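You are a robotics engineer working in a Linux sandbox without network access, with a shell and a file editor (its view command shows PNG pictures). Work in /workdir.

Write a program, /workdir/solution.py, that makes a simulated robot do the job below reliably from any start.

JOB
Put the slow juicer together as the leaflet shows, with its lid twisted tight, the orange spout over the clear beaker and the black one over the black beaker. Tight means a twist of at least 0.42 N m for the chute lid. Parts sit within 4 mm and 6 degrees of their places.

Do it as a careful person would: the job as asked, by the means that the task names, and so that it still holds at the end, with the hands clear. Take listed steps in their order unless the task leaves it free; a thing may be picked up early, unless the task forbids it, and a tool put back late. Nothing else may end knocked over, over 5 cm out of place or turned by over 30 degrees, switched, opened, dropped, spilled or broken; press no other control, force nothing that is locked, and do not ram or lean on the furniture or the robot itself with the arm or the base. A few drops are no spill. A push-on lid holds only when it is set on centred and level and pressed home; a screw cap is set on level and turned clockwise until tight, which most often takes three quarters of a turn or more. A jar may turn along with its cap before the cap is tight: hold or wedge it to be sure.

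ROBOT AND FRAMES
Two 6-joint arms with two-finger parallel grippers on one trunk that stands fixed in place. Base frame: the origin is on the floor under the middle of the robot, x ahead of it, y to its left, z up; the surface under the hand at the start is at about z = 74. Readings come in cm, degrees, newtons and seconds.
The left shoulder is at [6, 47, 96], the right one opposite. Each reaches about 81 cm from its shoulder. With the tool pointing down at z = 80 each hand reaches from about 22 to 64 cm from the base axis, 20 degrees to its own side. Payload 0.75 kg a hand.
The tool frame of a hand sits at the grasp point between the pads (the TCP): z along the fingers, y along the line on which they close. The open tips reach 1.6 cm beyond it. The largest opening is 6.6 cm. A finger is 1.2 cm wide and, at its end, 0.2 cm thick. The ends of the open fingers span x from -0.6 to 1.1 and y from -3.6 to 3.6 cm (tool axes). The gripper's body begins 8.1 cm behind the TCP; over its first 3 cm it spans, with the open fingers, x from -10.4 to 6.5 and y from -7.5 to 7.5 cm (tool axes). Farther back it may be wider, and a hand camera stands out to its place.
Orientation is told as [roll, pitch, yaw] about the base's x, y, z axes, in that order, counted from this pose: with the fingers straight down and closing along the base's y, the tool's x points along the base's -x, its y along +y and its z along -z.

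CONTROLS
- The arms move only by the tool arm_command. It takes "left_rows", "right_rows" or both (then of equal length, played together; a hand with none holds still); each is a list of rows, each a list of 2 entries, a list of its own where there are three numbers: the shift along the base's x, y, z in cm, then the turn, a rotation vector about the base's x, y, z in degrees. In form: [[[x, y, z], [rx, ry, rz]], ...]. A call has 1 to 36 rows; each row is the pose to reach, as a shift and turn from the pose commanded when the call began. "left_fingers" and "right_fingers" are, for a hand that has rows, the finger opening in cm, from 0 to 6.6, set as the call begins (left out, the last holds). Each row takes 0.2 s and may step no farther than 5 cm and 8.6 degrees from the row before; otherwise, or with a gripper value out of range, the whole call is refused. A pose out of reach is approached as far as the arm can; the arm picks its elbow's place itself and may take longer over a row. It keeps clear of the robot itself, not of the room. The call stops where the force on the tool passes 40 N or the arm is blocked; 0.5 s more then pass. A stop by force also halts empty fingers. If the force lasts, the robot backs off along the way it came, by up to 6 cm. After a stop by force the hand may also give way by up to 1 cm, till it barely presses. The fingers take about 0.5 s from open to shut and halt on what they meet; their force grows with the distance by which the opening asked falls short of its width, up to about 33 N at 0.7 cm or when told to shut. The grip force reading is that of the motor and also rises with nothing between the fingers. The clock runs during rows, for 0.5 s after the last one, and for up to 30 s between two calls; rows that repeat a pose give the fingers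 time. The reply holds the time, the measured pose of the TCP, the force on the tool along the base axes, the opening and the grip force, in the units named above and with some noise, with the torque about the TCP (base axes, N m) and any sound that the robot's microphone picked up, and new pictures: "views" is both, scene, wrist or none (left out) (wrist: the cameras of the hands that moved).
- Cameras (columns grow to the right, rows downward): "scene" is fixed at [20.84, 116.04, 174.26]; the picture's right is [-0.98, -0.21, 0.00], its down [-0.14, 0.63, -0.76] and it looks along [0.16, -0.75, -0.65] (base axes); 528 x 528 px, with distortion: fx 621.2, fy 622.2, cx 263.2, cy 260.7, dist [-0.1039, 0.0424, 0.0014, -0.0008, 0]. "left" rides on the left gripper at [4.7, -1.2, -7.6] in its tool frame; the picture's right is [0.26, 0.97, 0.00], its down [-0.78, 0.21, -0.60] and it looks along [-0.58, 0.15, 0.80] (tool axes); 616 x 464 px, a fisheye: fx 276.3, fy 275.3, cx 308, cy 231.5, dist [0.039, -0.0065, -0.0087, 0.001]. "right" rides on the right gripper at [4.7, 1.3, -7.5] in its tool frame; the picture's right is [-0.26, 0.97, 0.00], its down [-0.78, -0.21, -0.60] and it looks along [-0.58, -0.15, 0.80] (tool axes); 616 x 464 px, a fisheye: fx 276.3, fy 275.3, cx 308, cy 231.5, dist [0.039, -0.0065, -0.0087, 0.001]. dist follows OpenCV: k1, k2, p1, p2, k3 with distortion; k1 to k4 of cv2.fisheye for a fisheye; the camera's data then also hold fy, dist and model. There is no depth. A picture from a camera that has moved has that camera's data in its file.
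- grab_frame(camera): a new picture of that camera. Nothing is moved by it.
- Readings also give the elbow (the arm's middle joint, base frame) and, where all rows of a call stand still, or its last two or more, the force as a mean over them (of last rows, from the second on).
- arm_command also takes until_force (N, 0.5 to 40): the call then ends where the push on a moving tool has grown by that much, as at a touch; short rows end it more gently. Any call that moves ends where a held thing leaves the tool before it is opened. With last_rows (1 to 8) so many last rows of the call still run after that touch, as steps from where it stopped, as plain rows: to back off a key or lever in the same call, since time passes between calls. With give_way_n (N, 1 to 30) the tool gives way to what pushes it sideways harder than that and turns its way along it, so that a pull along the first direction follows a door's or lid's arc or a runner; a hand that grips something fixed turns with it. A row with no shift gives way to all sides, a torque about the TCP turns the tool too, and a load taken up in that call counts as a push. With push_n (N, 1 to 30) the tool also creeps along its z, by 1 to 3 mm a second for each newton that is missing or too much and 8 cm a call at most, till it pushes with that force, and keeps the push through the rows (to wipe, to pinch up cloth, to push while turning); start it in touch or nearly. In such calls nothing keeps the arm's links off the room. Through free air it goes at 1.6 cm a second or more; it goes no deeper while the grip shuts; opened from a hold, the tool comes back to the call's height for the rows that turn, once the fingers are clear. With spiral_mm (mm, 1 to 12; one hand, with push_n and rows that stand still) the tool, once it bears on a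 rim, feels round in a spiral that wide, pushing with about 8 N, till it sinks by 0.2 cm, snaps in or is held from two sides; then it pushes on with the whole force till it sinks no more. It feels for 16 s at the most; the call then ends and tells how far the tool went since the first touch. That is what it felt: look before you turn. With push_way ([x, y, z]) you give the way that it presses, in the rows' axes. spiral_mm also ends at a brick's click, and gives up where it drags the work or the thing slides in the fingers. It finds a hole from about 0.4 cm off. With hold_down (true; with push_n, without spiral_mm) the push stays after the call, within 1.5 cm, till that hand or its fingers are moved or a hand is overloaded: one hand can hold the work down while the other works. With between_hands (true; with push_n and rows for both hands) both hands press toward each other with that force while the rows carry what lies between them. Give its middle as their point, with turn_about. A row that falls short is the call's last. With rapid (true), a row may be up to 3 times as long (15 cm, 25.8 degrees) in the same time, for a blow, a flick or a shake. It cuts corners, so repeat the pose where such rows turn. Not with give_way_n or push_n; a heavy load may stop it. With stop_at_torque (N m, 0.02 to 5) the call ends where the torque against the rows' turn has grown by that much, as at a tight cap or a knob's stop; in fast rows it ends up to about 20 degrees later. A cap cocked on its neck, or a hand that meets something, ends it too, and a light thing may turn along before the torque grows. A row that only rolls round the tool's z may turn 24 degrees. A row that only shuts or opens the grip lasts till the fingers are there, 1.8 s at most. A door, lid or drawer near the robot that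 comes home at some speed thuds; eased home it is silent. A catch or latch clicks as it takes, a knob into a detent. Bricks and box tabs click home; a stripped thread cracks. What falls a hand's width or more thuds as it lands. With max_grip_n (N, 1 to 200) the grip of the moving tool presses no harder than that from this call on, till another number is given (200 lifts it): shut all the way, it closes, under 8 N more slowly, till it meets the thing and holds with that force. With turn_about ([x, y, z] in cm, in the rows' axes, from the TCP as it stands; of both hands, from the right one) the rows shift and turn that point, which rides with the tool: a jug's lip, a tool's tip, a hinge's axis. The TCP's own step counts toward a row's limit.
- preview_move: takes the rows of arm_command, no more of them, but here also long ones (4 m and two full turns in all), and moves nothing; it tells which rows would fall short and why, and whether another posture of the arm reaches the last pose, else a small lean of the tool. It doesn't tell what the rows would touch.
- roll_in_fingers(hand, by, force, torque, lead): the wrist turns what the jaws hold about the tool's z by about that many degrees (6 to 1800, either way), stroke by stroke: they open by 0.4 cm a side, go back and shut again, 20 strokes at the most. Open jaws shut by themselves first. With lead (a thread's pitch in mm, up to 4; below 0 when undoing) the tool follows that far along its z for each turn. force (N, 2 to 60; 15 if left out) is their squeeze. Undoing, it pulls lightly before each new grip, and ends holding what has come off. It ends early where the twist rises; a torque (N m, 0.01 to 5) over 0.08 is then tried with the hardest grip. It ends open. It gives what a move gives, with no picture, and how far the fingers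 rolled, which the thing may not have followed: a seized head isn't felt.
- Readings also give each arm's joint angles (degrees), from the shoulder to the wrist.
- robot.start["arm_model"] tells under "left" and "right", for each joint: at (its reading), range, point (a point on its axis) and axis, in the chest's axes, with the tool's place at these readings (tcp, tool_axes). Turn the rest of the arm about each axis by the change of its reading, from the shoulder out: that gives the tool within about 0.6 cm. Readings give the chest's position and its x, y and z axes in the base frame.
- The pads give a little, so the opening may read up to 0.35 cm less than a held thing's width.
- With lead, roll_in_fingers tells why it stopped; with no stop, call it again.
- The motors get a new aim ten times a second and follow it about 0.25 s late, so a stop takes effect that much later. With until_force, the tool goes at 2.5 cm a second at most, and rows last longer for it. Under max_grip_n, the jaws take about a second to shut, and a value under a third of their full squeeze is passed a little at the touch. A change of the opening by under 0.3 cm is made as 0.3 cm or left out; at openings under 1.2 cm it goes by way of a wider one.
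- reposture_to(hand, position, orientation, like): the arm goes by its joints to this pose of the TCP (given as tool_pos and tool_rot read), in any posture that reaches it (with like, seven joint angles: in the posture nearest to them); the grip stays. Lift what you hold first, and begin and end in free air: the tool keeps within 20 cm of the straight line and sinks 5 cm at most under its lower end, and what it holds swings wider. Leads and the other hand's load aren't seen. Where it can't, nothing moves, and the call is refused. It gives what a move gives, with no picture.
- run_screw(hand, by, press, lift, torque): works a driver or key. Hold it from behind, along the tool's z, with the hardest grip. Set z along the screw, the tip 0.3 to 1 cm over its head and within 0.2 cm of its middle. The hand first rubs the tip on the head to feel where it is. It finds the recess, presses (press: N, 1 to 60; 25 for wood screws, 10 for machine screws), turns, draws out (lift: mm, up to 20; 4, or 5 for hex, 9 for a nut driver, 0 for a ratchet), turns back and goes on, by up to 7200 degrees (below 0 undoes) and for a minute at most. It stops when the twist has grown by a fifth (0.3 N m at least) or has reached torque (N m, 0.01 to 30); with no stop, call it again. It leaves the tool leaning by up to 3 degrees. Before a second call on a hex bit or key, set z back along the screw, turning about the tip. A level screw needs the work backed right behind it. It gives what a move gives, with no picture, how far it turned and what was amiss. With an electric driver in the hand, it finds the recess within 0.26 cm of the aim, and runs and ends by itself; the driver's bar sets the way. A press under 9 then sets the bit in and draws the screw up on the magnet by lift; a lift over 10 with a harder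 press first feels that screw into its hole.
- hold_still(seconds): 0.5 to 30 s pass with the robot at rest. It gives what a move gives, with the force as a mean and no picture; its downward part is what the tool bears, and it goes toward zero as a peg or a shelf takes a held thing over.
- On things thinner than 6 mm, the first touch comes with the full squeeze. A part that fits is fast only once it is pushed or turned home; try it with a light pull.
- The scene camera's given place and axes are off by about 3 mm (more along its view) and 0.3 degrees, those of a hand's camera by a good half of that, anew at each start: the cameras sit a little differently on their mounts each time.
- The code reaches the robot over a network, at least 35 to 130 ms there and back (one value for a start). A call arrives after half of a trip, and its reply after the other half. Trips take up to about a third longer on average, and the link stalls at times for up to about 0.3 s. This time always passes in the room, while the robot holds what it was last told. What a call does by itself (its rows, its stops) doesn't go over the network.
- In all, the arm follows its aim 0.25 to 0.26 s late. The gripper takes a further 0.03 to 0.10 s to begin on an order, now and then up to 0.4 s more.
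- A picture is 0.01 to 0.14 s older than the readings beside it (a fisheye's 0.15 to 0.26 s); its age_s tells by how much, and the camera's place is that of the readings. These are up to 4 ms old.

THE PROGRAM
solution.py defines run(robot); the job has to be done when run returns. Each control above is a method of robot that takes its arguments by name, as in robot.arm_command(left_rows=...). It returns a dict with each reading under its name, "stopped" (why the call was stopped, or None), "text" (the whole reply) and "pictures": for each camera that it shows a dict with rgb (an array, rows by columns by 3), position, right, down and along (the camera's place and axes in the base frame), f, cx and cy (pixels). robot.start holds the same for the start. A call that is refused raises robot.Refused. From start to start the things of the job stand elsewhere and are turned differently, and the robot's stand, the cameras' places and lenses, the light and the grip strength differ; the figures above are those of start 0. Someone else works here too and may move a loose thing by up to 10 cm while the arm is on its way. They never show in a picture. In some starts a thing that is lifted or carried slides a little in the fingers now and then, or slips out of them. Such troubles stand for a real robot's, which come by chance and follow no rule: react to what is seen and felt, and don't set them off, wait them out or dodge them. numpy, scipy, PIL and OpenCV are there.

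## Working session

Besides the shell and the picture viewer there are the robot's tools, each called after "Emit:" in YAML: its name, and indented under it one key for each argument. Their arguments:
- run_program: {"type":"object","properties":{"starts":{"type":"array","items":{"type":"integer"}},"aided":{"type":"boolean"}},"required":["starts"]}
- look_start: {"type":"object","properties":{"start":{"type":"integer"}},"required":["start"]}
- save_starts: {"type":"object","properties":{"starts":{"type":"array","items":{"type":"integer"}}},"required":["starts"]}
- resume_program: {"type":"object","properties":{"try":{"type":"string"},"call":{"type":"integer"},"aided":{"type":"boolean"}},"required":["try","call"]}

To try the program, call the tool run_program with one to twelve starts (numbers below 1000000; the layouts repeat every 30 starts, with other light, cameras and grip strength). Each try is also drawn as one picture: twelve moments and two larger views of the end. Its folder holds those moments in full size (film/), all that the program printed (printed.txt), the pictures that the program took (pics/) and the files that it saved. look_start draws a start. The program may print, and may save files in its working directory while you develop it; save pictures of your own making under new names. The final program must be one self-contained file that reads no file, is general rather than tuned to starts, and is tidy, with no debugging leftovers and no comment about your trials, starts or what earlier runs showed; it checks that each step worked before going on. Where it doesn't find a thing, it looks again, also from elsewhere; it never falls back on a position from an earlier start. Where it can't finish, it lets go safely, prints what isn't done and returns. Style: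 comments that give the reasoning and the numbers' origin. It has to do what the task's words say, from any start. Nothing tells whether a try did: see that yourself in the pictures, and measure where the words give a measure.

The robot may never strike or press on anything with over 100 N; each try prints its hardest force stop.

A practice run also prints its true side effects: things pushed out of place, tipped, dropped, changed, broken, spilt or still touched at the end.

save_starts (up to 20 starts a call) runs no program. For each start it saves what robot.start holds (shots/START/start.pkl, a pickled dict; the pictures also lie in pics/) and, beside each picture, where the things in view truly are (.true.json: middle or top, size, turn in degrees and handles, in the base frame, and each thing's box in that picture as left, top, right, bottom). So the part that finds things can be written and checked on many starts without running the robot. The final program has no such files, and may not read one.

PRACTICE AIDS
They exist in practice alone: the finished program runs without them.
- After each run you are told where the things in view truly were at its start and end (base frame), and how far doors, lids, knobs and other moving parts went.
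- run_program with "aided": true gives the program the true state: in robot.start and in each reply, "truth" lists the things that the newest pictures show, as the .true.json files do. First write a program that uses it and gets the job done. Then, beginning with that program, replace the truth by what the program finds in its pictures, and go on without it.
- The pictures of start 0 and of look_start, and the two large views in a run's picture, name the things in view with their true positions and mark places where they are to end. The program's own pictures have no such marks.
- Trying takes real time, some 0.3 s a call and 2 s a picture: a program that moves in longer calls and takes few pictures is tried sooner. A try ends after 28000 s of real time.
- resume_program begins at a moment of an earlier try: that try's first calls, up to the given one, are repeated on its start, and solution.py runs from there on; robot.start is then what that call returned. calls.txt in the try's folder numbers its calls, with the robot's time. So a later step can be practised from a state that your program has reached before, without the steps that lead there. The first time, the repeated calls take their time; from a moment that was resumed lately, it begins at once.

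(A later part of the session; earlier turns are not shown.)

```bash
cd /workdir; cat src/e_world.py
```

```text
# ---------------------------------------------------------------- where things are

TABLE = 74.0
GRID = np.dstack(np.broadcast_arrays(*np.mgrid[16:90:0.6, -70:82:0.6], TABLE))
SURE = 0.8  # a part that is taken for a similar one fits with a quality of 0.7 or so
FLAT = np.array([0, 0, 0.03, 0.2, 0.2, 0])  # how truly a part stands on the table
ASLANT = np.array([0, 0, 0.2, 3, 3, 5])  # and how truly it lies there
# The leaflet is an A3 sheet that leans back; its origin is the middle of its foot.
LEAFLET = np.array([(0, -21, 0), (0, 21, 0), (13.5, 21, 26.5), (13.5, -21, 26.5)])


def lies(place):
    return bool(30 < lean(place) < 150)


def rest(place):
    return ASLANT if lies(place) else FLAT


class Thing:
    """A part. Its pose is kept relative to its holder: an arm, the base, or None (the room)."""

    def __init__(self, name, slot):
        self.name, self.shape, self.slot = name, SHAPES[name], slot
        self.holder = self.local = self.grip = None
        self.trust = 0  # the quality of its last fits
        self.fell = False  # it has slipped from a hand, and need not be upright


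class World:
    """A Kalman filter over the parts' poses and the arms' errors.

    The hands truly lie degrees away from where they are read, nearly as if each joint had a
    fixed offset. Every fitted part tells of these offsets, and of its camera's mounting.
    """

    def __init__(self, arms):
        self.arms = arms
        slots = (slice(k, k + 6) for k in itertools.count(0, 6))
        self.joints = {arm: next(slots) for arm in arms}
        self.mounts = {arm: next(slots) for arm in arms}
        self.things = {name: Thing(name, next(slots)) for name in SHAPES}
        self.mean = np.zeros(next(slots).start)
        self.cover = np.zeros((len(self.mean),) * 2)
        self.last = {arm: arm.q for arm in arms}
        self.bare = np.zeros(GRID.shape[:2], bool)
        self.leaflet = pose((200, 0, 0))  # out of everyone's way until it is found
        for arm in arms:
            self.loosen(self.joints[arm], [1.2, 1.0, 1.2, 3.0, 2.5, 2.5])
            self.loosen(self.mounts[arm], [0.12, 0.12, 0.15, 0.2, 0.2, 0.2])

    def loosen(self, slot, deviations):
        self.cover[slot, slot] += np.diag(deviations) ** 2

    def shake(self, thing, deviations):
        """Adds doubt to a thing's pose, along the room's axes."""
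        place, pivot = self.frame(thing), self.pivot(thing)
        self.cover[thing.slot, thing.slot] += doubt(deviations, place, pivot)

    def pivot(self, thing):
        """The point about which a thing would turn: between the pads, or else its middle."""
        if thing.holder in self.arms:
            return apply(inverse(self.frame(thing)) @ self.frame(thing.holder), UP)
        return thing.shape.middle

    def put(self, thing, place, deviations, holder=None):
        """Forgets where a thing was and takes it to be at this pose."""
        thing.holder = holder
        thing.local = inverse(self.frame(holder)) @ place
        self.mean[thing.slot] = self.cover[thing.slot] = self.cover[:, thing.slot] = 0
        self.shake(thing, deviations)

    def jolt(self):
        """A touch may shift the base a little, and the parts on it within their play."""
        base = self.things["base"]
        self.shake(base, [0.07, 0.07, 0, 0, 0, 0.2])
        for thing in self.known():
            if thing.holder is base:
                self.shake(thing, [0.05, 0.05, 0.02, 0.2, 0.2, 1])

    def forget(self, thing):
        thing.fell |= thing.holder in self.arms
        thing.holder, thing.local, thing.trust = None, None, 0

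    def frame(self, what, mean=None):
        """The true pose of a thing or of an arm's tool."""
        mean = self.mean if mean is None else mean
        if what is None:
            return np.eye(4)
        if what in self.joints:
            return what.forward(what.q + mean[self.joints[what]])
        return self.frame(what.holder, mean) @ what.local @ nudge(mean[what.slot])

    def camera(self, arm, mean=None):
        mean = self.mean if mean is None else mean
        return self.frame(arm, mean) @ arm.mount @ nudge(mean[self.mounts[arm]])

    def joints_for(self, arm, tool):
        """The readings at which the tool truly has this pose, or None."""
        q = arm.backward(tool)
        return None if q is None else q - self.mean[self.joints[arm]]

    def known(self):
        return [thing for thing in self.things.values() if thing.local is not None]

    def drift(self, arm):
        """The offsets change a little with the posture: some 0.3 degrees over a long move."""
        travel = np.abs(arm.q - self.last[arm]).max()
        self.loosen(self.joints[arm], np.full(6, 0.02 + 0.03 * np.sqrt(travel)))
        self.last[arm] = arm.q

    def expect(self, arm, thing):
        """A thing's pose before a camera, and how it changes with the filter's state."""
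        def seen(mean):
            return inverse(self.camera(arm, mean)) @ self.frame(thing, mean)

        guess = seen(self.mean)
        slots, link = [self.mounts[arm], self.joints[arm]], thing
        while isinstance(link, Thing):
            slots, link = slots + [link.slot], link.holder
        change = np.zeros((6, len(self.mean)))
        for k in np.r_[tuple(slots)]:
            mean = self.mean.copy()
            mean[k] += 0.01
            change[:, k] = step_of(inverse(guess) @ seen(mean)) / 0.01
        return guess, change

    def sure(self):
        return [thing for thing in self.known() if thing.holder or thing.trust > SURE]

    def in_the_way(self, arm, thing, guess, among=None):
        """The other things that may hide some of it, with their poses before the camera."""
        def bearing(shape, place):
            middle = apply(place, shape.middle)
            size = np.hypot(shape.reach, shape.height / 2) / np.linalg.norm(middle)
            return unit(middle), np.arcsin(min(size, 1))

        back, others = inverse(self.camera(arm)), []
        way, size = bearing(thing.shape, guess)
        for other in self.known() if among is None else among:
            place = back @ self.frame(other)
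            other_way, other_size = bearing(other.shape, place)
            if other is not thing and np.arccos(min(way @ other_way, 1)) < size + other_size:
                others.append((other.shape, place))
        return others

    def match(self, view, thing):
        """Fits a thing where the filter expects it, within its doubt."""
        guess, change = self.expect(view.arm, thing)
        spread = change @ self.cover @ change.T + self.noise(thing, guess)
        if thing.shape.round:
            spread[5] = spread[:, 5] = 0
            spread[5, 5] = 1e-4
        shape = thing.shape
        if thing.name == "seal" and thing.holder is view.arm:  # rubber gives between the pads
            across = self.frame(view.arm)[:3, 1] @ self.frame(thing)[:3, :3]
            squash = 1 - view.arm.width / (2 * shape.radius)
            shape = Stack([(shape, pose(axes=np.eye(3) - squash * np.outer(across, across)))])
        match = Match(view, shape, guess, spread, self.in_the_way(view.arm, thing, guess))
        match.change = change
        return match

    def match_stack(self, view):
        """Fits the base with all that is on it, which brings the single fits near enough."""
        base = self.things["base"]
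        parts = [thing for thing in self.known() if thing.holder is base]
        if not parts:
            return
        guess, change = self.expect(view.arm, base)
        back, camera = inverse(self.frame(base)), inverse(self.camera(view.arm))
        stack = Stack([(thing.shape, back @ self.frame(thing)) for thing in [base, *parts]])
        others = [(thing.shape, camera @ self.frame(thing)) for thing in self.known()
                  if thing is not base and thing not in parts]
        noise = np.diag([0.12, 0.12, 0.12, 0.5, 0.5, 1]) ** 2
        fit = Match(view, stack, guess, change @ self.cover @ change.T + noise, others)
        if fit.holds():
            self.update(change, noise, fit)

    def strayed(self, thing, wide, far):
        """Poses to which a thing may have got: near by, and the auger's all round. If it is
        far off in a hand, it has slid towards the tips and swung about them."""
        place, dice = self.frame(thing), np.random.default_rng(0)
        pivot = pose(apply(place, self.pivot(thing)))
        spins = range(0, 360, 45) if thing.shape.bead else [0]
        for spin, k in itertools.product(spins, range(16 // len(spins))):
            jog = pivot @ nudge(dice.normal(0, wide) * (k > 0)) @ inverse(pivot)
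            yield jog @ place @ pose(axes=about_z(spin))
        if far and thing.holder in self.arms:
            tips = self.frame(thing.holder) @ pose((0.4, 0, 1.2))
            for swing, slide in itertools.product(range(-48, 49, 16), (0.5, 1.8)):
                yield tips @ pose(axes=about_y(swing)) @ inverse(tips) @ shifted(place, -slide * UP)

    def regain(self, view, thing, first):
        """Fits a thing that may have slid in the fingers or got stuck on its way down, from
        many guesses. Keeps the best if it clearly beats the first."""
        wide = [0.4, 0.4, 0.7, 8, 8, 8]
        if thing.holder is None:
            wide = rest(self.frame(thing)) + [0.4, 0.4, 0, 0, 0, 6]
        before = thing.local, self.mean.copy(), self.cover.copy()
        # Among the many rims of the stack, some wrong pose always fits a little better.
        mark = first.close + 0.11 if thing.holder is self.things["base"] else 0
        best = max(mark, first.close * first.holds() + 0.02), None, first
        for guess in self.strayed(thing, wide, not first.holds()):
            self.put(thing, guess, np.multiply(wide, [0.7] * 5 + [1.5]), thing.holder)
            fit = self.match(view, thing)
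            if fit.holds() and fit.close > best[0]:
                best = fit.close, (thing.local, self.mean.copy(), self.cover.copy()), fit
        thing.local, self.mean, self.cover = best[1] or before
        return best[2]

    @staticmethod
    def noise(thing, guess):
        """What a fit is off by at best: half a pixel sideways, and in range what half a pixel
        and 0.1 mm make of the part's apparent size (the lens has 276 px to the radian)."""
        eye = inverse(guess)[:3, 3] - thing.shape.middle
        pixel = np.linalg.norm(eye) / 276
        noise = np.diag(np.repeat([0.02 + pixel / 2, 0.3 + 25 * pixel / thing.shape.reach], 3)) ** 2
        noise[:3, :3] += np.outer(eye, eye) * ((0.01 + pixel / 2) / thing.shape.radius) ** 2
        return noise

    def learn(self, thing, match):
        self.update(match.change, self.noise(thing, match.guess), match)

    def update(self, change, noise, match):
        """The filter's update, in information form since a fit may leave some ways open."""
        spread = change @ self.cover @ change.T + noise
        gain = self.cover @ change.T @ np.linalg.inv(np.eye(6) + match.weight @ spread)
        self.mean = self.mean + gain @ match.pull
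        cover = self.cover - gain @ match.weight @ change @ self.cover
        self.cover = (cover + cover.T) / 2

    def columns(self, thing):
        """Upright cylinders (x, y, top, radius) that enclose a thing."""
        place, shape = self.frame(thing), thing.shape
        if lean(place) > 30:
            radius = np.hypot(shape.reach, shape.height / 2)
            return [(*apply(place, shape.middle) + UP * shape.reach, radius)]
        return [(*apply(place, (x, 0, top)), radius) for x, radius, top in shape.bulk]

    def apart(self, thing, points):
        """How far points lie from a thing, seen from above."""
        return np.min([np.linalg.norm(points[..., :2] - (x, y), axis=-1) - radius
                       for x, y, _, radius in self.columns(thing)], axis=0)

    def overlooks(self, arm, points):
        """Whether a camera looks down on points by 20 degrees at least. At a flatter angle
        things run into each other and into the background, and their range is a guess."""
        return unit(self.camera(arm)[:3, 3] - points)[..., 2] > np.sin(np.radians(20))

    def candidates(self, view, thing, stance, count):
        """The few places on the table at which a thing's colour shows best."""
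        back = inverse(self.camera(view.arm))
        colour, points = thing.shape.sole if lean(stance) > 150 else thing.shape.mark
        points = apply(stance, points)
        wide = np.hypot(*apply(stance, thing.shape.skin)[:, :2].T).max()
        around = circle((wide if lies(stance) else thing.shape.radius) + 1.3,
                        points[:, 2].mean(), 16)
        near = view.share_of(colour, apply(back, GRID[:, :, None] + points[::6]))[0] > 0.3
        inside, shown = view.share_of(colour, apply(back, GRID[near][:, None] + points))
        outside = view.share_of(colour, apply(back, GRID[near][:, None] + around))[0]
        worth = np.zeros(near.shape)
        worth[near] = (inside - 0.8 * outside) * (shown > 0.6)
        worth = cv2.GaussianBlur(worth, (0, 0), 0.7) * self.overlooks(view.arm, GRID)
        for other in self.sure():
            if other is not thing and other.holder not in self.arms:
                worth[self.apart(other, GRID) < thing.shape.radius / 2] = 0
        peaks = (worth == maximum_filter(worth, 7)) & (worth > 0.25)
        return [back @ pose(place) @ stance
                for place in GRID[peaks][np.argsort(-worth[peaks])[:count]]]

    def turnings(self, view, thing, guess):
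        """The turns of a guess that are worth trying, and by how much each may be off."""
        now = heading((self.camera(view.arm) @ guess)[:, 0])
        if thing.name == "base":  # it faces the robot, with the juice to the right
            return np.arange(-126, -50, 18) - now, 7
        if not thing.shape.keys:
            return ([0], 0.01) if thing.shape.round else ([0, 120, 240], 30)
        turns = np.arange(0, 360, 6)
        worth = np.array([sum(weight * np.prod(view.share_of(
            colour, apply(guess @ pose(axes=about_z(a)), key[:, :3])))
            for colour, key, weight in thing.shape.keys) for a in turns])
        best = heading(sum(toward(a) for a in turns[worth > worth.max() - 0.1]))
        return best + np.array([-30, -15, 0, 15, 30]), 7

    def spot(self, view, thing):
        """The best fit of a thing anywhere on the table in this picture, as (worth, fit)."""
        def fitted(guess, spin):
            # The colour places it to a cm across the view; the camera's pose may be degrees
            # off, which also makes the range doubtful by some per cent.
            eye, place = inverse(guess)[:3, 3], self.camera(view.arm) @ guess
            spread = doubt([0.7, 0.7, 0.7, 3, 3, 12 * lies(place)], place, shape.middle)
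            spread[:3, :3] += np.outer(eye, eye) * 0.05**2
            spread[5, 5] += spin**2
            others = self.in_the_way(view.arm, thing, guess, self.sure())
            return Match(view, shape, guess, spread, others)

        shape, fits = thing.shape, []
        guesses = self.candidates(view, thing, np.eye(4), 5)
        for stance in shape.fallen() if thing.fell else ():
            guesses += self.candidates(view, thing, stance, 2)
        for guess in guesses:
            for _ in range(2):
                turns, spin = self.turnings(view, thing, guess)
                fit = max((fitted(guess @ pose(axes=about_z(angle)), spin) for angle in turns),
                          key=lambda match: match.close)
                guess = fit.pose
            # Among so many more guesses a wrong one fits better, so they have to do more.
            fallen = lean(self.camera(view.arm) @ fit.pose) > 30
            fits.append((fit.likeness() - 0.12 * fallen, fit))
        return max(fits, key=lambda pair: pair[0], default=(0, None))

    def adopt(self, view, thing, fit):
        """Takes a thing to rest on the table where it was spotted, unless another one fits
        there better; one that fits worse was taken for it. Tells whether it did."""
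        camera, shape = self.camera(view.arm), thing.shape
        place = camera @ fit.pose
        axes, height = place[:3, :3], apply(shape.resting(place[:3, :3]), shape.middle)[2]
        if not lies(place):
            axes = about_z(heading(place[:, 0])) @ turn([180 * (lean(place) > 90), 0, 0])
            height = shape.height / 2
        ray = apply(place, shape.middle) - camera[:3, 3]
        middle = camera[:3, 3] + ray * (TABLE + height - camera[2, 3]) / ray[2]
        rivals = [other for other in self.known() if other is not thing and other.holder is None
                  and self.apart(other, middle) < shape.radius / 2]
        if any(other.trust > fit.quality() - 0.05 for other in [thing, *rivals]):
            return False
        for other in rivals:
            self.forget(other)
        self.put(thing, pose(middle - axes @ shape.middle, axes), rest(place) + [3, 3, 0, 0, 0, 5])
        fit.guess, fit.change = self.expect(view.arm, thing)
        fit.pull = fit.weight @ step_of(inverse(fit.guess) @ fit.pose)
        self.learn(thing, fit)
        thing.trust = fit.quality()
        return True

    def read(self, view, focus=None):
        """Learns from all known things that show, with most care from one of them, and looks
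        for those that are missing or in doubt. Gives the things that it saw."""
        self.drift(view.arm)
        self.match_stack(view)
        fits = {}
        for thing in sorted(self.known(), key=lambda t: (t is focus, -t.shape.reach)):
            if thing.holder in self.arms and thing.holder is not view.arm:
                continue
            fit = self.match(view, thing)
            good = 1 if thing.shape.bead else 0.68 if thing.holder in self.arms else 0.85
            if thing is focus and fit.quality() < good:
                fit = self.regain(view, thing, fit)
            # A thing in the hand fills the picture, so that no clutter can pass for it.
            if fit.holds() or (thing.holder in self.arms and fit.quality() > 0.53):
                self.learn(thing, fit)
                fits[thing] = fit
            plain = fit.shown > 0.6 and self.overlooks(view.arm, self.frame(thing)[:3, 3])
            if plain or thing is focus:
                thing.trust = fit.holds() * ((thing.trust or fit.quality()) + fit.quality()) / 2
        missed = [thing for thing in self.things.values() if thing not in self.sure()]
        while missed:
            # The likest first: it then keeps a similar part from being taken for it.
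            found = {thing: self.spot(view, thing) for thing in missed}
            missed = sorted((t for t in missed if found[t][0] > 0.56), key=lambda t: found[t][0])
            if missed:
                thing = missed.pop()
                if self.adopt(view, thing, found[thing][1]):
                    fits[thing] = found[thing][1]
        self.map_table(view)
        return {thing: fit for thing, fit in fits.items() if thing.local is not None}

    def map_table(self, view):
        """Notes where bare table shows."""
        view.back = inverse(self.camera(view.arm))
        self.bare |= view.at(view.colours, view.project(apply(view.back, GRID))) == TOP

    def place_leaflet(self, views):
        """Takes the leaflet to stand where its outline meets most edges, behind the base."""
        outline = np.vstack([line(a, b)[3::6, :6] for a, b in zip(LEAFLET, np.roll(LEAFLET, 1, 0))])
        spots = np.mgrid[8:34:0.8, -20:45:0.8, :1].reshape(3, -1).T
        spots += self.frame(self.things["base"])[:3, 3]
        best = -np.inf
        for axes in map(about_z, range(-18, 19, 2)):
            points, worth = spots[:, None] + outline[:, :3] @ axes.T, 0
            for view in views:
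                pixels, ahead = (view.project(apply(view.back, points + step))
                                 for step in (0, 0.1 * outline[:, 3:] @ axes.T))
                near = 1 / (1 + (view.gap(pixels, (ahead - pixels)[..., ::-1] * [1, -1]) / 4) ** 2)
                worth += (view.at(view.free, pixels) * (near - 0.4)).sum(1)
            if worth.max() > best:
                best, self.leaflet = worth.max(), pose(spots[worth.argmax()], axes)
```

```bash
cd /workdir; cat src/f_plan.py src/g_hand.py
```

```text
# ---------------------------------------------------------------- grips and free space

class Grip:
    """How a part is held, and where it belongs on the base.

    depth: how far under its top the fingers reach
    width: its thickness there; gap: the opening with which the fingers come and go
    tilts: the angles between the fingers and its axis from which the planner chooses
    seat: its place in the base's frame; on: the part that centres it
    wall: the radius of the wall that they pinch; without it they take it across
    entry: how far over its seat it first meets the things around it
    drop: how far over its seat it is let go, where the fingers can't follow it down
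    turn: the least turn after which it fits its seat again
    slack: up to this height it counts as down; caught on something, it would stand higher
    """

    def __init__(self, depth, width, gap, tilts, seat=(0, 0, 0), entry=0,
                 on="base", wall=0, drop=0, turn=1, slack=0.5, force=200):
        self.seat, self.depth, self.width, self.gap = pose(seat), depth, width, gap
        self.tilts, self.entry, self.on, self.wall = tilts, entry, on, wall
        self.drop, self.turn, self.slack, self.force = drop, turn, slack, force
        self.least = max(0.12, width - 0.6)  # the pads give; a smaller opening has lost it

    def holds(self, shape):
        """The tool's poses on the part, for a hand that comes along the part's x."""
        for tilt in self.tilts:
            # The part of a finger below the top is centred on the line of touch. Its end
            # is 0.9 cm wide, and its lower edge rises 11 degrees less than the tool's axis.
            depth = self.depth if self.wall else 0.7 * self.depth
            behind = min(depth * np.tan(np.radians(tilt + 11)), 9 if self.wall else 2.8)
            ahead = 0.9 * np.cos(np.radians(tilt))
            sag = ((behind + ahead) / 2) ** 2 / (2 * self.wall) if self.wall else 0
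            axes = tool_axes(0, tilt)
            for side in (-1, 1) if self.wall else (0,):
                corner = [(behind - ahead) / 2, side * (self.wall - sag / 2),
                          shape.height - self.depth]
                yield pose(corner - axes @ [0.8, 0, 1.65], axes)


class ConeGrip(Grip):
    """The funnel's wall slopes at 45 degrees, so the fingers close across it at that angle."""

    def holds(self, shape):
        for tilt, roll in itertools.product(self.tilts, (-90, 90)):
            axes = tool_axes(0, tilt) @ about_z(roll)
            rim = np.array([-self.wall, 0, shape.height - 0.1])
            yield pose(rim + axes @ [-0.25, 0, self.depth - 1.65], axes)


class BodyGrip(Grip):
    """Across a lying part, with the pads' middle on its axis. The wrist can't roll all round,
    so from 90 degrees on the hand is the other way up."""

    def holds(self, shape):
        for tilt in self.tilts:
            axes = tool_axes(0, tilt) @ about_z(180 * (tilt >= 90))
            yield pose(UP * (shape.height - self.depth) - axes @ [0.35, 0, 0.6], axes)


class FootGrip(Grip):
    """On a part that stands on its head."""

    def holds(self, shape):
        return [pose(UP * shape.height, about_y(180)) @ hold for hold in super().holds(shape)]


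STEEP = (10, 20, 30, 38, 45, 51, 56)
SIDEWAYS = (50, 58, 64, 69, 90, 110)
# In the leaflet's order. Heights: the tray's seats at 1.0, the chamber's floor 0.3 over the
# deck and its rim 7.5, the lid's chute 5.7 over that rim.
GRIPS = {
    "pulp beaker": Grip(2.5, 5.8, OPEN, STEEP[1:], (-SEAT, 0, 1.2), entry=0.6, slack=0.3),
    "juice beaker": Grip(2.5, 5.8, OPEN, STEEP[1:], (SEAT, 0, 1.2), entry=0.6, slack=0.3),
    "seal": Grip(0.75, 3.0, 4.8, STEEP[:5], UP * DECK, entry=4.0, force=5),
    "chamber": Grip(2.0, 0.3, 2.4, STEEP, UP * DECK, entry=4.0, wall=4.85, turn=360),
    "cage": Grip(0.95, 0.4, 2.0, STEEP, UP * (DECK + 0.4), entry=7.3, on="chamber", wall=4.32,
                 drop=1.9),
    "strainer": Grip(0.95, 0.3, 2.0, STEEP, UP * (DECK + 0.4), entry=7.3, wall=3.83, drop=1.4),
    "auger": Grip(1.3, 1.5, 3.4, STEEP, UP * (DECK + 0.95), entry=6.7, turn=60, slack=0.8),
    "lid": Grip(4.9, 4.8, OPEN, STEEP, UP * (DECK + 7.0), entry=1.2, on="chamber", slack=0.3),
    "funnel": ConeGrip(1.7, 0.3, 2.0, [45], UP * (DECK + 12.0), entry=1.7, on="lid", wall=4.4),
    "pusher": Grip(1.7, 2.7, 4.4, STEEP, UP * (DECK + 8.75), entry=6.8, on="lid"),
}
# A fallen part is first put right on the table. The strainer, on its head, is pinched between
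# the hole in its floor and its outside; lying, it is taken by its rim as usual.
LYING = {"pulp beaker": BodyGrip(2.6, 5.8, OPEN, SIDEWAYS),
         "juice beaker": BodyGrip(2.6, 5.8, OPEN, SIDEWAYS),
         "auger": BodyGrip(4.9, 5.3, OPEN, SIDEWAYS),
         "pusher": BodyGrip(4.2, 3.8, 5.6, SIDEWAYS)}
UPENDED = {"strainer": FootGrip(0.7, 1.7, 3.0, STEEP[2:6], wall=2.6)}
BACK = 7.0  # the hand looks at a part from this far back along the fingers


def backed(tool, distance):
    return shifted(tool, -distance * tool[:3, 2])


def matched(place, hold, planned, turn):
    """The tool's pose at a hold on a part, turned about the part's axis, by a multiple of a
    turn, as near as it goes to a planned pose."""
    spin = wrap(heading((inverse(place) @ planned)[:, 1]) - heading(hold[:, 1]))
    return place @ pose(axes=about_z(turn * round(spin / turn))) @ hold


class Space:
    """What one hand, with what it holds, has to keep clear of. All is told in balls (hand)
    and upright cylinders (things)."""

    def __init__(self, world, arm, opening, held=None, absent=(), touch=()):
        """held: a shape and its pose in the tool's frame; touch: things that the finger tips
        and the held part may come to; they may then also come close to the table."""
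        self.world, self.arm, self.slide = world, arm, 1.5 if held else 0.5
        levels = np.array([1.7, 0, -1.6, -3.3, -4.4, -5.5, -7])
        fingers = np.hstack([finger_sections(opening, side, levels) for side in (-1, 1)])
        near = fingers[:2].reshape(-1, 3)
        if held:
            near = np.r_[near, apply(held[1], held[0].skin)]
        # The gripper's rail, its two cameras and its body, within the given outer measures.
        body = [(x, y, -8.4, 1.4) for x in (-1.3, 1.3) for y in np.linspace(-6.3, 6.3, 7)]
        body += [(5.0, 1.2 * arm.sign, -8.8, 2.0), (-8.0, 0, -11.5, 3.0), (-4.5, 0, -12, 3.0),
                 (0, 0, -13, 4.2), (0, 0, -17, 4.2), (0, 0, -21, 4.2)]
        points = np.r_[near, fingers[2:].reshape(-1, 3)]
        self.balls = np.r_[np.c_[points, np.zeros(len(points))], body]
        self.radii = np.r_[self.balls[:, 3], [4.0] * 4]
        self.near = (np.arange(len(self.radii)) < len(near)) & bool(touch)
        columns = [(*column, thing in touch) for thing in world.known()
                   if thing.holder not in world.arms and thing not in absent
                   for column in world.columns(thing)]
        self.columns = np.array(columns or [(0, 0, 0, 0, 0)])
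        self.spared = self.near[:, None] & (self.columns[:, 4] > 0)
        self.from_leaflet = inverse(world.leaflet)

    def clearance(self, q, lower=0):
        """The least distance at these joint readings; below 0 something would touch."""
        elbow, wrist, axes = self.arm.links(q + self.world.mean[self.world.joints[self.arm]])
        points = np.r_[self.balls[:, :3] @ axes.T + wrist + HAND * axes[:, 2],
                       np.linspace(wrist, elbow, 5)[1:]]
        x, y, z = (points - lower * UP).T
        cx, cy, top, radius, _ = self.columns.T
        things = np.maximum(np.hypot(x[:, None] - cx, y[:, None] - cy) - radius, z[:, None] - top)
        platform = np.maximum(x - 18, z - 85)  # the one that the robot stands on
        # The leaflet with its stand is a wedge, taken larger by the 1.5 cm that it may be off.
        behind, aside, up = apply(self.from_leaflet, points).T
        leaflet = np.max([0.45 * up - 0.89 * (behind + 1.5), up - 27.5, abs(aside) - 22.5], axis=0)
        apart = np.min([np.where(self.spared, 99, things).min(1), platform, leaflet,
                        np.where(self.near, 15, 1) * (z - TABLE)], axis=0)
        return (apart - self.radii).min()

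    def cost(self, tools):
        """How awkward it is to pass through these poses; infinite where it can't be done."""
        postures = [self.world.joints_for(self.arm, tool) for tool in tools]
        room = min(self.arm.room(q) for q in postures)
        if room < 0:
            return np.inf
        clearance = min(self.clearance(q) for q in postures)
        if clearance < 0.3:
            return np.inf
        return (max(0, 3 - room / 5) ** 2 + 2 * max(0, 2.0 - clearance) ** 2
                + (((postures[0][3:] - [0, 65, 0]) / [60, 45, 150]) ** 2).sum())

    def route(self, start, goal):
        """Postures from one to another, a row apart, over whatever is between them. It keeps
        2 cm clear, less near ends that have less, and more above things: a load may slide."""
        def raised(q, up, back):
            tool = self.arm.forward(q)
            way = unit((tool[:3, 3] - self.arm.shoulder) * [1, 1, 0])
            return self.arm.backward(shifted(tool, up * UP - back * way))

        def spare(q):
            place = self.arm.forward(q)[:3, 3]
            wanted = [clear - 0.2 + 0.5 * np.hypot(*(place - end)[:2]) for end, clear in ends]
            return self.clearance(q, self.slide) - min(2.0, *wanted)

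        ends = [(self.arm.forward(q)[:3, 3], self.clearance(q, self.slide)) for q in (start, goal)]
        high = [end[2] for end, _ in ends]
        least = min(0.5, self.clearance(start) - 0.2, self.clearance(goal) - 0.2)
        best = (-np.inf, None)
        for over, back in itertools.product((None, 0, 2, 5, 8, 13, 19, 26), (0, 6, -6, 14)):
            ways = [start, goal]
            if over is not None:
                ways[1:1] = [raised(q, max(high) + over - z, back) for q, z in zip(ways, high)]
            if (over is None and back) or any(self.arm.room(q) < -2 for q in ways[1:-1]):
                continue
            path = self.arm.paced(ways)
            if all(self.clearance(q) >= least for q in path):
                best = max(best, (min(map(spare, path)), path), key=lambda pair: pair[0])
            if best[0] >= 0:
                break
        if best[1] is None:
            raise Trouble("no free way for the %s hand" % self.arm.side)
        return best[1]


class Leg:
    """One carry: an arm takes a thing with the tool at `hold` on it and sets it down at a
    `spot` on the table or, without one, on its seat; `taking` and `setting` are the tool's
    planned poses."""

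    def __init__(self, cost, arm=None, hold=None, taking=None, setting=None, spot=None):
        self.cost, self.arm, self.hold, self.spot = cost, arm, hold, spot
        self.taking, self.setting = taking, setting


def cheapest(best, others):
    """Of pairs of a cost and a leg, the cheapest or the first with nothing awkward about it."""
    while best[0] >= 6 and (other := next(others, None)):
        best = min(best, other, key=lambda pair: pair[0])
    return best


class Planner:
    """Chooses the arm, the hold and the directions from which the hand comes to take a part
    and to set it down; a round part may arrive turned any way."""

    TURNS = [pose(axes=about_z(angle)) for angle in range(0, 360, 10)]

    def __init__(self, world):
        self.world, self.base = world, world.things["base"]

    def seat(self, thing):
        grip = GRIPS[thing.name]
        base, on = self.world.frame(self.base), self.world.things[grip.on]
        off = apply(inverse(base) @ self.world.frame(on), 2 * on.shape.middle)
        return base @ shifted(grip.seat, off * [1, 1, 0])

    @staticmethod
    def grip(thing, place):
        special = LYING if lies(place) else UPENDED if lean(place) > 90 else GRIPS
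        return special.get(thing.name, GRIPS[thing.name])

    def space(self, arm, thing, grip, seated):
        """The room for the fingers about a thing; on the stack they work close to the rest."""
        touch = [thing]
        if seated and "beaker" not in thing.name:
            touch += [t for t in self.world.known() if self.base in (t, t.holder)
                      and "beaker" not in t.name]
        return Space(self.world, arm, grip.gap, absent=[thing], touch=touch)

    def holds(self, thing, grip):
        return [(arm, grip, hold) for arm in self.world.arms for hold in grip.holds(thing.shape)]

    def as_held(self, thing):
        """The one hold of a thing that is in a hand already, and the costs of taking it so."""
        hold = inverse(self.world.frame(thing)) @ self.world.frame(thing.holder)
        costs = np.where(np.arange(len(self.TURNS)), np.inf, 0)
        return [(thing.holder, thing.grip, hold)], costs[None]

    def costs(self, thing, holds, place, seated):
        """The cost of each hold at a place, for each turn of the hand about the part's axis."""
        grip = holds[0][1]
        lift = UP * (grip.entry - grip.drop + 1.5 if seated else 3.0)
        spaces = {arm: self.space(arm, thing, grip, seated) for arm in self.world.arms}
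        costs = np.array([[spaces[arm].cost([tool, backed(tool, BACK), shifted(tool, lift)])
                           for tool in (place @ spin @ hold for spin in self.TURNS)]
                          for arm, _, hold in holds])
        if seated and thing.shape.bead:  # the auger may have to be turned 30 degrees either way
            costs += np.mean([np.roll(np.minimum(costs, 40), k, 1) for k in range(-3, 4)], 0)
        # From a tilt of 30 degrees both the part and its place show best.
        return costs + [[((60 - abs(lean(hold) - 90)) / 25) ** 2] for *_, hold in holds]

    def join(self, thing, holds, place, first, goal, second, spot=None):
        """The best leg from a place to a goal, given the costs at both; it may cost infinity."""
        total = first[:, :, None] + second[:, None, :]
        if thing.shape.keys:
            total = np.where(np.eye(len(self.TURNS)), total, np.inf)
        k, i, j = np.unravel_index(total.argmin(), total.shape)
        arm, _, hold = holds[k]
        return Leg(total[k, i, j], arm, self.TURNS[i] @ hold, place @ self.TURNS[i] @ hold,
                   goal @ self.TURNS[j] @ hold, spot)

    def free_spots(self, thing):
        """Bare places on the table with room for a thing, the roomiest and handiest first."""
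        bare = self.world.bare | (self.world.apart(thing, GRID) < 1)
        room = 0.6 * distance_transform_edt(np.pad(bare, 1))[1:-1, 1:-1]
        for other in self.world.known():
            if other is not thing:
                room = np.minimum(room, self.world.apart(other, GRID))
        far = np.max([np.linalg.norm(GRID - arm.shoulder, axis=2) for arm in self.world.arms], 0)
        spare = room - thing.shape.reach
        worth = np.minimum(spare, 6) - 0.25 * far
        worth[(spare < 1.5) | (GRID[..., 0] < 26)] = -np.inf
        while np.isfinite(worth.max()):
            spot = GRID[np.unravel_index(worth.argmax(), worth.shape)]
            worth[np.linalg.norm(GRID - spot, axis=2) < 6] = -np.inf
            yield pose(spot)

    def stopovers(self, thing, holds, taking):
        """Legs to places on the table; their costs include going on from there to the seat."""
        place, grip = self.world.frame(thing), GRIPS[thing.name]
        fresh, seat = self.holds(thing, grip), shifted(self.seat(thing), UP * grip.drop)
        last = self.costs(thing, fresh, seat, True)
        for spot in itertools.islice(self.free_spots(thing), 8):
            coming, leaving = (self.costs(thing, h, spot, False) for h in (holds, fresh))
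            for k in range(0, len(self.TURNS), 2) if thing.shape.keys else (0,):
                turned = spot @ self.TURNS[k]
                leg = self.join(thing, holds, place, taking, turned, np.roll(coming, -k, 1), turned)
                onward = self.join(thing, fresh, turned, np.roll(leaving, -k, 1), seat, last)
                yield leg.cost + onward.cost, leg

    def layovers(self, thing, holds, taking):
        """Legs that lay a fallen thing down; their costs include taking it up from there."""
        place, shape = self.world.frame(thing), thing.shape
        for spot in itertools.islice(self.free_spots(thing), 3):
            for angle in range(0, 360, 45):
                lying = spot @ shape.resting(about_z(angle) @ about_y(shape.slants[-1]))
                coming = self.costs(thing, holds, lying, False)
                raising = [h for h in self.holds(thing, self.grip(thing, lying)) if lean(h[2]) > 95]
                leg = self.join(thing, holds, place, taking, lying, coming, lying)
                yield leg.cost + self.costs(thing, raising, lying, False).min(), leg

    def next_leg(self, thing):
        """Straight to its seat if a hand can; else to a place on the table from which one can.
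        A fallen thing that no hand can stand up is first laid another way."""
        place, usual = self.world.frame(thing), GRIPS[thing.name]
        if thing.holder in self.world.arms:
            holds, taking = self.as_held(thing)
        else:
            thing.grip = self.grip(thing, place)
            holds = self.holds(thing, thing.grip)
            taking = self.costs(thing, holds, place, thing.holder is self.base)
        best = np.inf, None
        if thing.grip is usual:
            seat = shifted(self.seat(thing), UP * usual.drop)
            leg = self.join(thing, holds, place, taking, seat, self.costs(thing, holds, seat, True))
            best = leg.cost - 10, leg  # a second carry is worth avoiding
        best = cheapest(best, self.stopovers(thing, holds, taking))
        if best[0] == np.inf and thing.fell and thing.shape.slants:
            best = cheapest(best, self.layovers(thing, holds, taking))
        return best[1] if best[0] < np.inf else None

    def way_out(self, thing):
        """A leg on which the thing in a hand is set down on the table."""
        holds, _ = self.as_held(thing)
        for spot in self.free_spots(thing):
            setting = self.costs(thing, holds, spot, False)
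            if setting.min() < 12:
                spot = spot @ self.TURNS[setting.argmin()]
                return Leg(0, thing.holder, setting=spot @ holds[0][2], spot=spot)
        raise Trouble("there is no room for the %s" % thing.name)

    def stroke(self, lid):
        """A leg that turns the seated lid clockwise, as far as goes well, and by how much."""
        place, holds = pose(self.world.frame(lid)[:3, 3]), self.holds(lid, GRIPS[lid.name])
        costs = self.costs(lid, holds, place, True)
        arcs = np.array([np.max([np.roll(costs, k, 1) for k in range(n + 1)], 0) - 1.2 * n
                         for n in range(2, 9)])
        n, k, i = np.unravel_index(arcs.argmin(), arcs.shape)
        if not np.isfinite(arcs[n, k, i]):
            raise Trouble("no hand can turn the lid")
        arm, lid.grip, hold = holds[k]
        return Leg(arcs[n, k, i], arm, hold, place @ self.TURNS[i] @ hold), 10 * (n + 2)


# ---------------------------------------------------------------- moving and looking

class Hand:
    """An arm in terms of true poses, as the filter knows them."""

    def __init__(self, arm, world):
        self.arm, self.world = arm, world
        self.view = None  # its camera's last picture

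    @property
    def tool(self):
        return self.world.frame(self.arm)

    @property
    def held(self):
        return next((t for t in self.world.known() if t.holder is self.arm), None)

    def in_hand(self):
        return inverse(self.tool) @ self.world.frame(self.held)

    def space(self, **exceptions):
        held = self.held and (self.held.shape, self.in_hand())
        return Space(self.world, self.arm, self.arm.width if held else OPEN, held, **exceptions)

    def posture(self, tool):
        q = self.world.joints_for(self.arm, tool)
        if self.arm.room(q) < -9:
            raise Trouble("the %s hand can't reach there" % self.arm.side)
        return q

    def play(self, path, **options):
        reason = self.arm.follow(path, **options)
        if reason:
            raise Trouble("the %s hand did not get there: %s" % (self.arm.side, reason))

    def travel(self, tool, **options):
        """Goes to a pose through free space."""
        self.play(self.space().route(self.arm.q, self.posture(tool)), **options)

    def line(self, tool, pace=1.5):
        """Postures along a straight line, so many cm apart, the last step shorter."""
        start = self.tool
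        step = step_of(inverse(start) @ tool)
        rows = int(max(np.linalg.norm(step[:3]) / pace, np.linalg.norm(step[3:]) / 4)) + 1
        shares = np.r_[np.arange(1, rows + 1) / (rows + 0.3), 1] if rows > 1 else [1]
        return [self.posture(start @ nudge(share * step)) for share in shares]

    def straight(self, tool, pace=1.5, **options):
        self.play(self.line(tool, pace), **options)

    def miss(self, tool, point):
        """From where a point of the tool is to where it would be at this pose."""
        return apply(tool, point) - apply(self.tool, point)

    def step(self, tool, point, **options):
        self.play([self.arm.short_step(self.posture(tool), point)], lead=0.85, **options)

    def settle(self, tool, within, point=(0, 0, 1)):
        """Friction leaves the hand a mm or three off; small steps take up the rest."""
        for _ in range(5):
            if np.linalg.norm(self.miss(tool, point) * [1, 1, 0.5]) < within:
                break
            self.step(tool, point, touching=True)

    def fingers(self, opening, **options):
        self.arm.follow([self.arm.q], fingers=opening, **options)

    def look(self, focus=None):
        """Whether a thing, or the one in the hand, was seen. A picture is up to 0.26 s old,
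        so the hand first stands still for longer."""
        self.arm.wait(0.5)
        picture = self.arm.robot.grab_frame(camera=self.arm.side)["pictures"][self.arm.side]
        self.view, focus = View(picture, self.arm), focus or self.held
        if self.held:
            self.world.shake(self.held, [0.1, 0.1, 0.1, 1.5, 1.5, 1.5])
        return focus in self.world.read(self.view, focus)

    def sight(self, tool, thing):
        """How well a thing would show from a pose: its edges in sight, the nearer the better."""
        now, self.arm.q = self.arm.q, self.posture(tool)
        place = inverse(self.world.camera(self.arm)) @ self.world.frame(thing)
        others = self.world.in_the_way(self.arm, thing, place)
        self.arm.q = now
        edges = self.view.in_sight(thing.shape, place, others)[0]
        return np.sqrt(len(edges)) / np.linalg.norm(place[:3, 3])

    def vantage(self, tool, thing):
        """The pose near a given one from which a thing shows best, past what the hand holds."""
        ahead, space = unit(tool[:3, 2] * [1, 1, 0]), self.space()
        shifts = [aside * np.cross(UP, ahead) - back * ahead + up * UP for aside, back, up
                  in itertools.product((-10, -6, -3, 0, 3, 6, 10), (0, 3, 7), (0, 4))]
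        worth = [self.sight(shifted(tool, shift), thing) * (1 - 0.025 * np.linalg.norm(shift))
                 if space.cost([shifted(tool, shift)]) < 12 else 0 for shift in shifts]
        return shifted(tool, shifts[np.argmax(worth)]) if max(worth) else tool

    def park(self):
        out = -self.arm.sign
        if np.linalg.norm(self.tool[:3, 3] - [30, out * 50, 108]) > 5:
            self.travel(pose([30, out * 50, 108], tool_axes(0, 0)))
```

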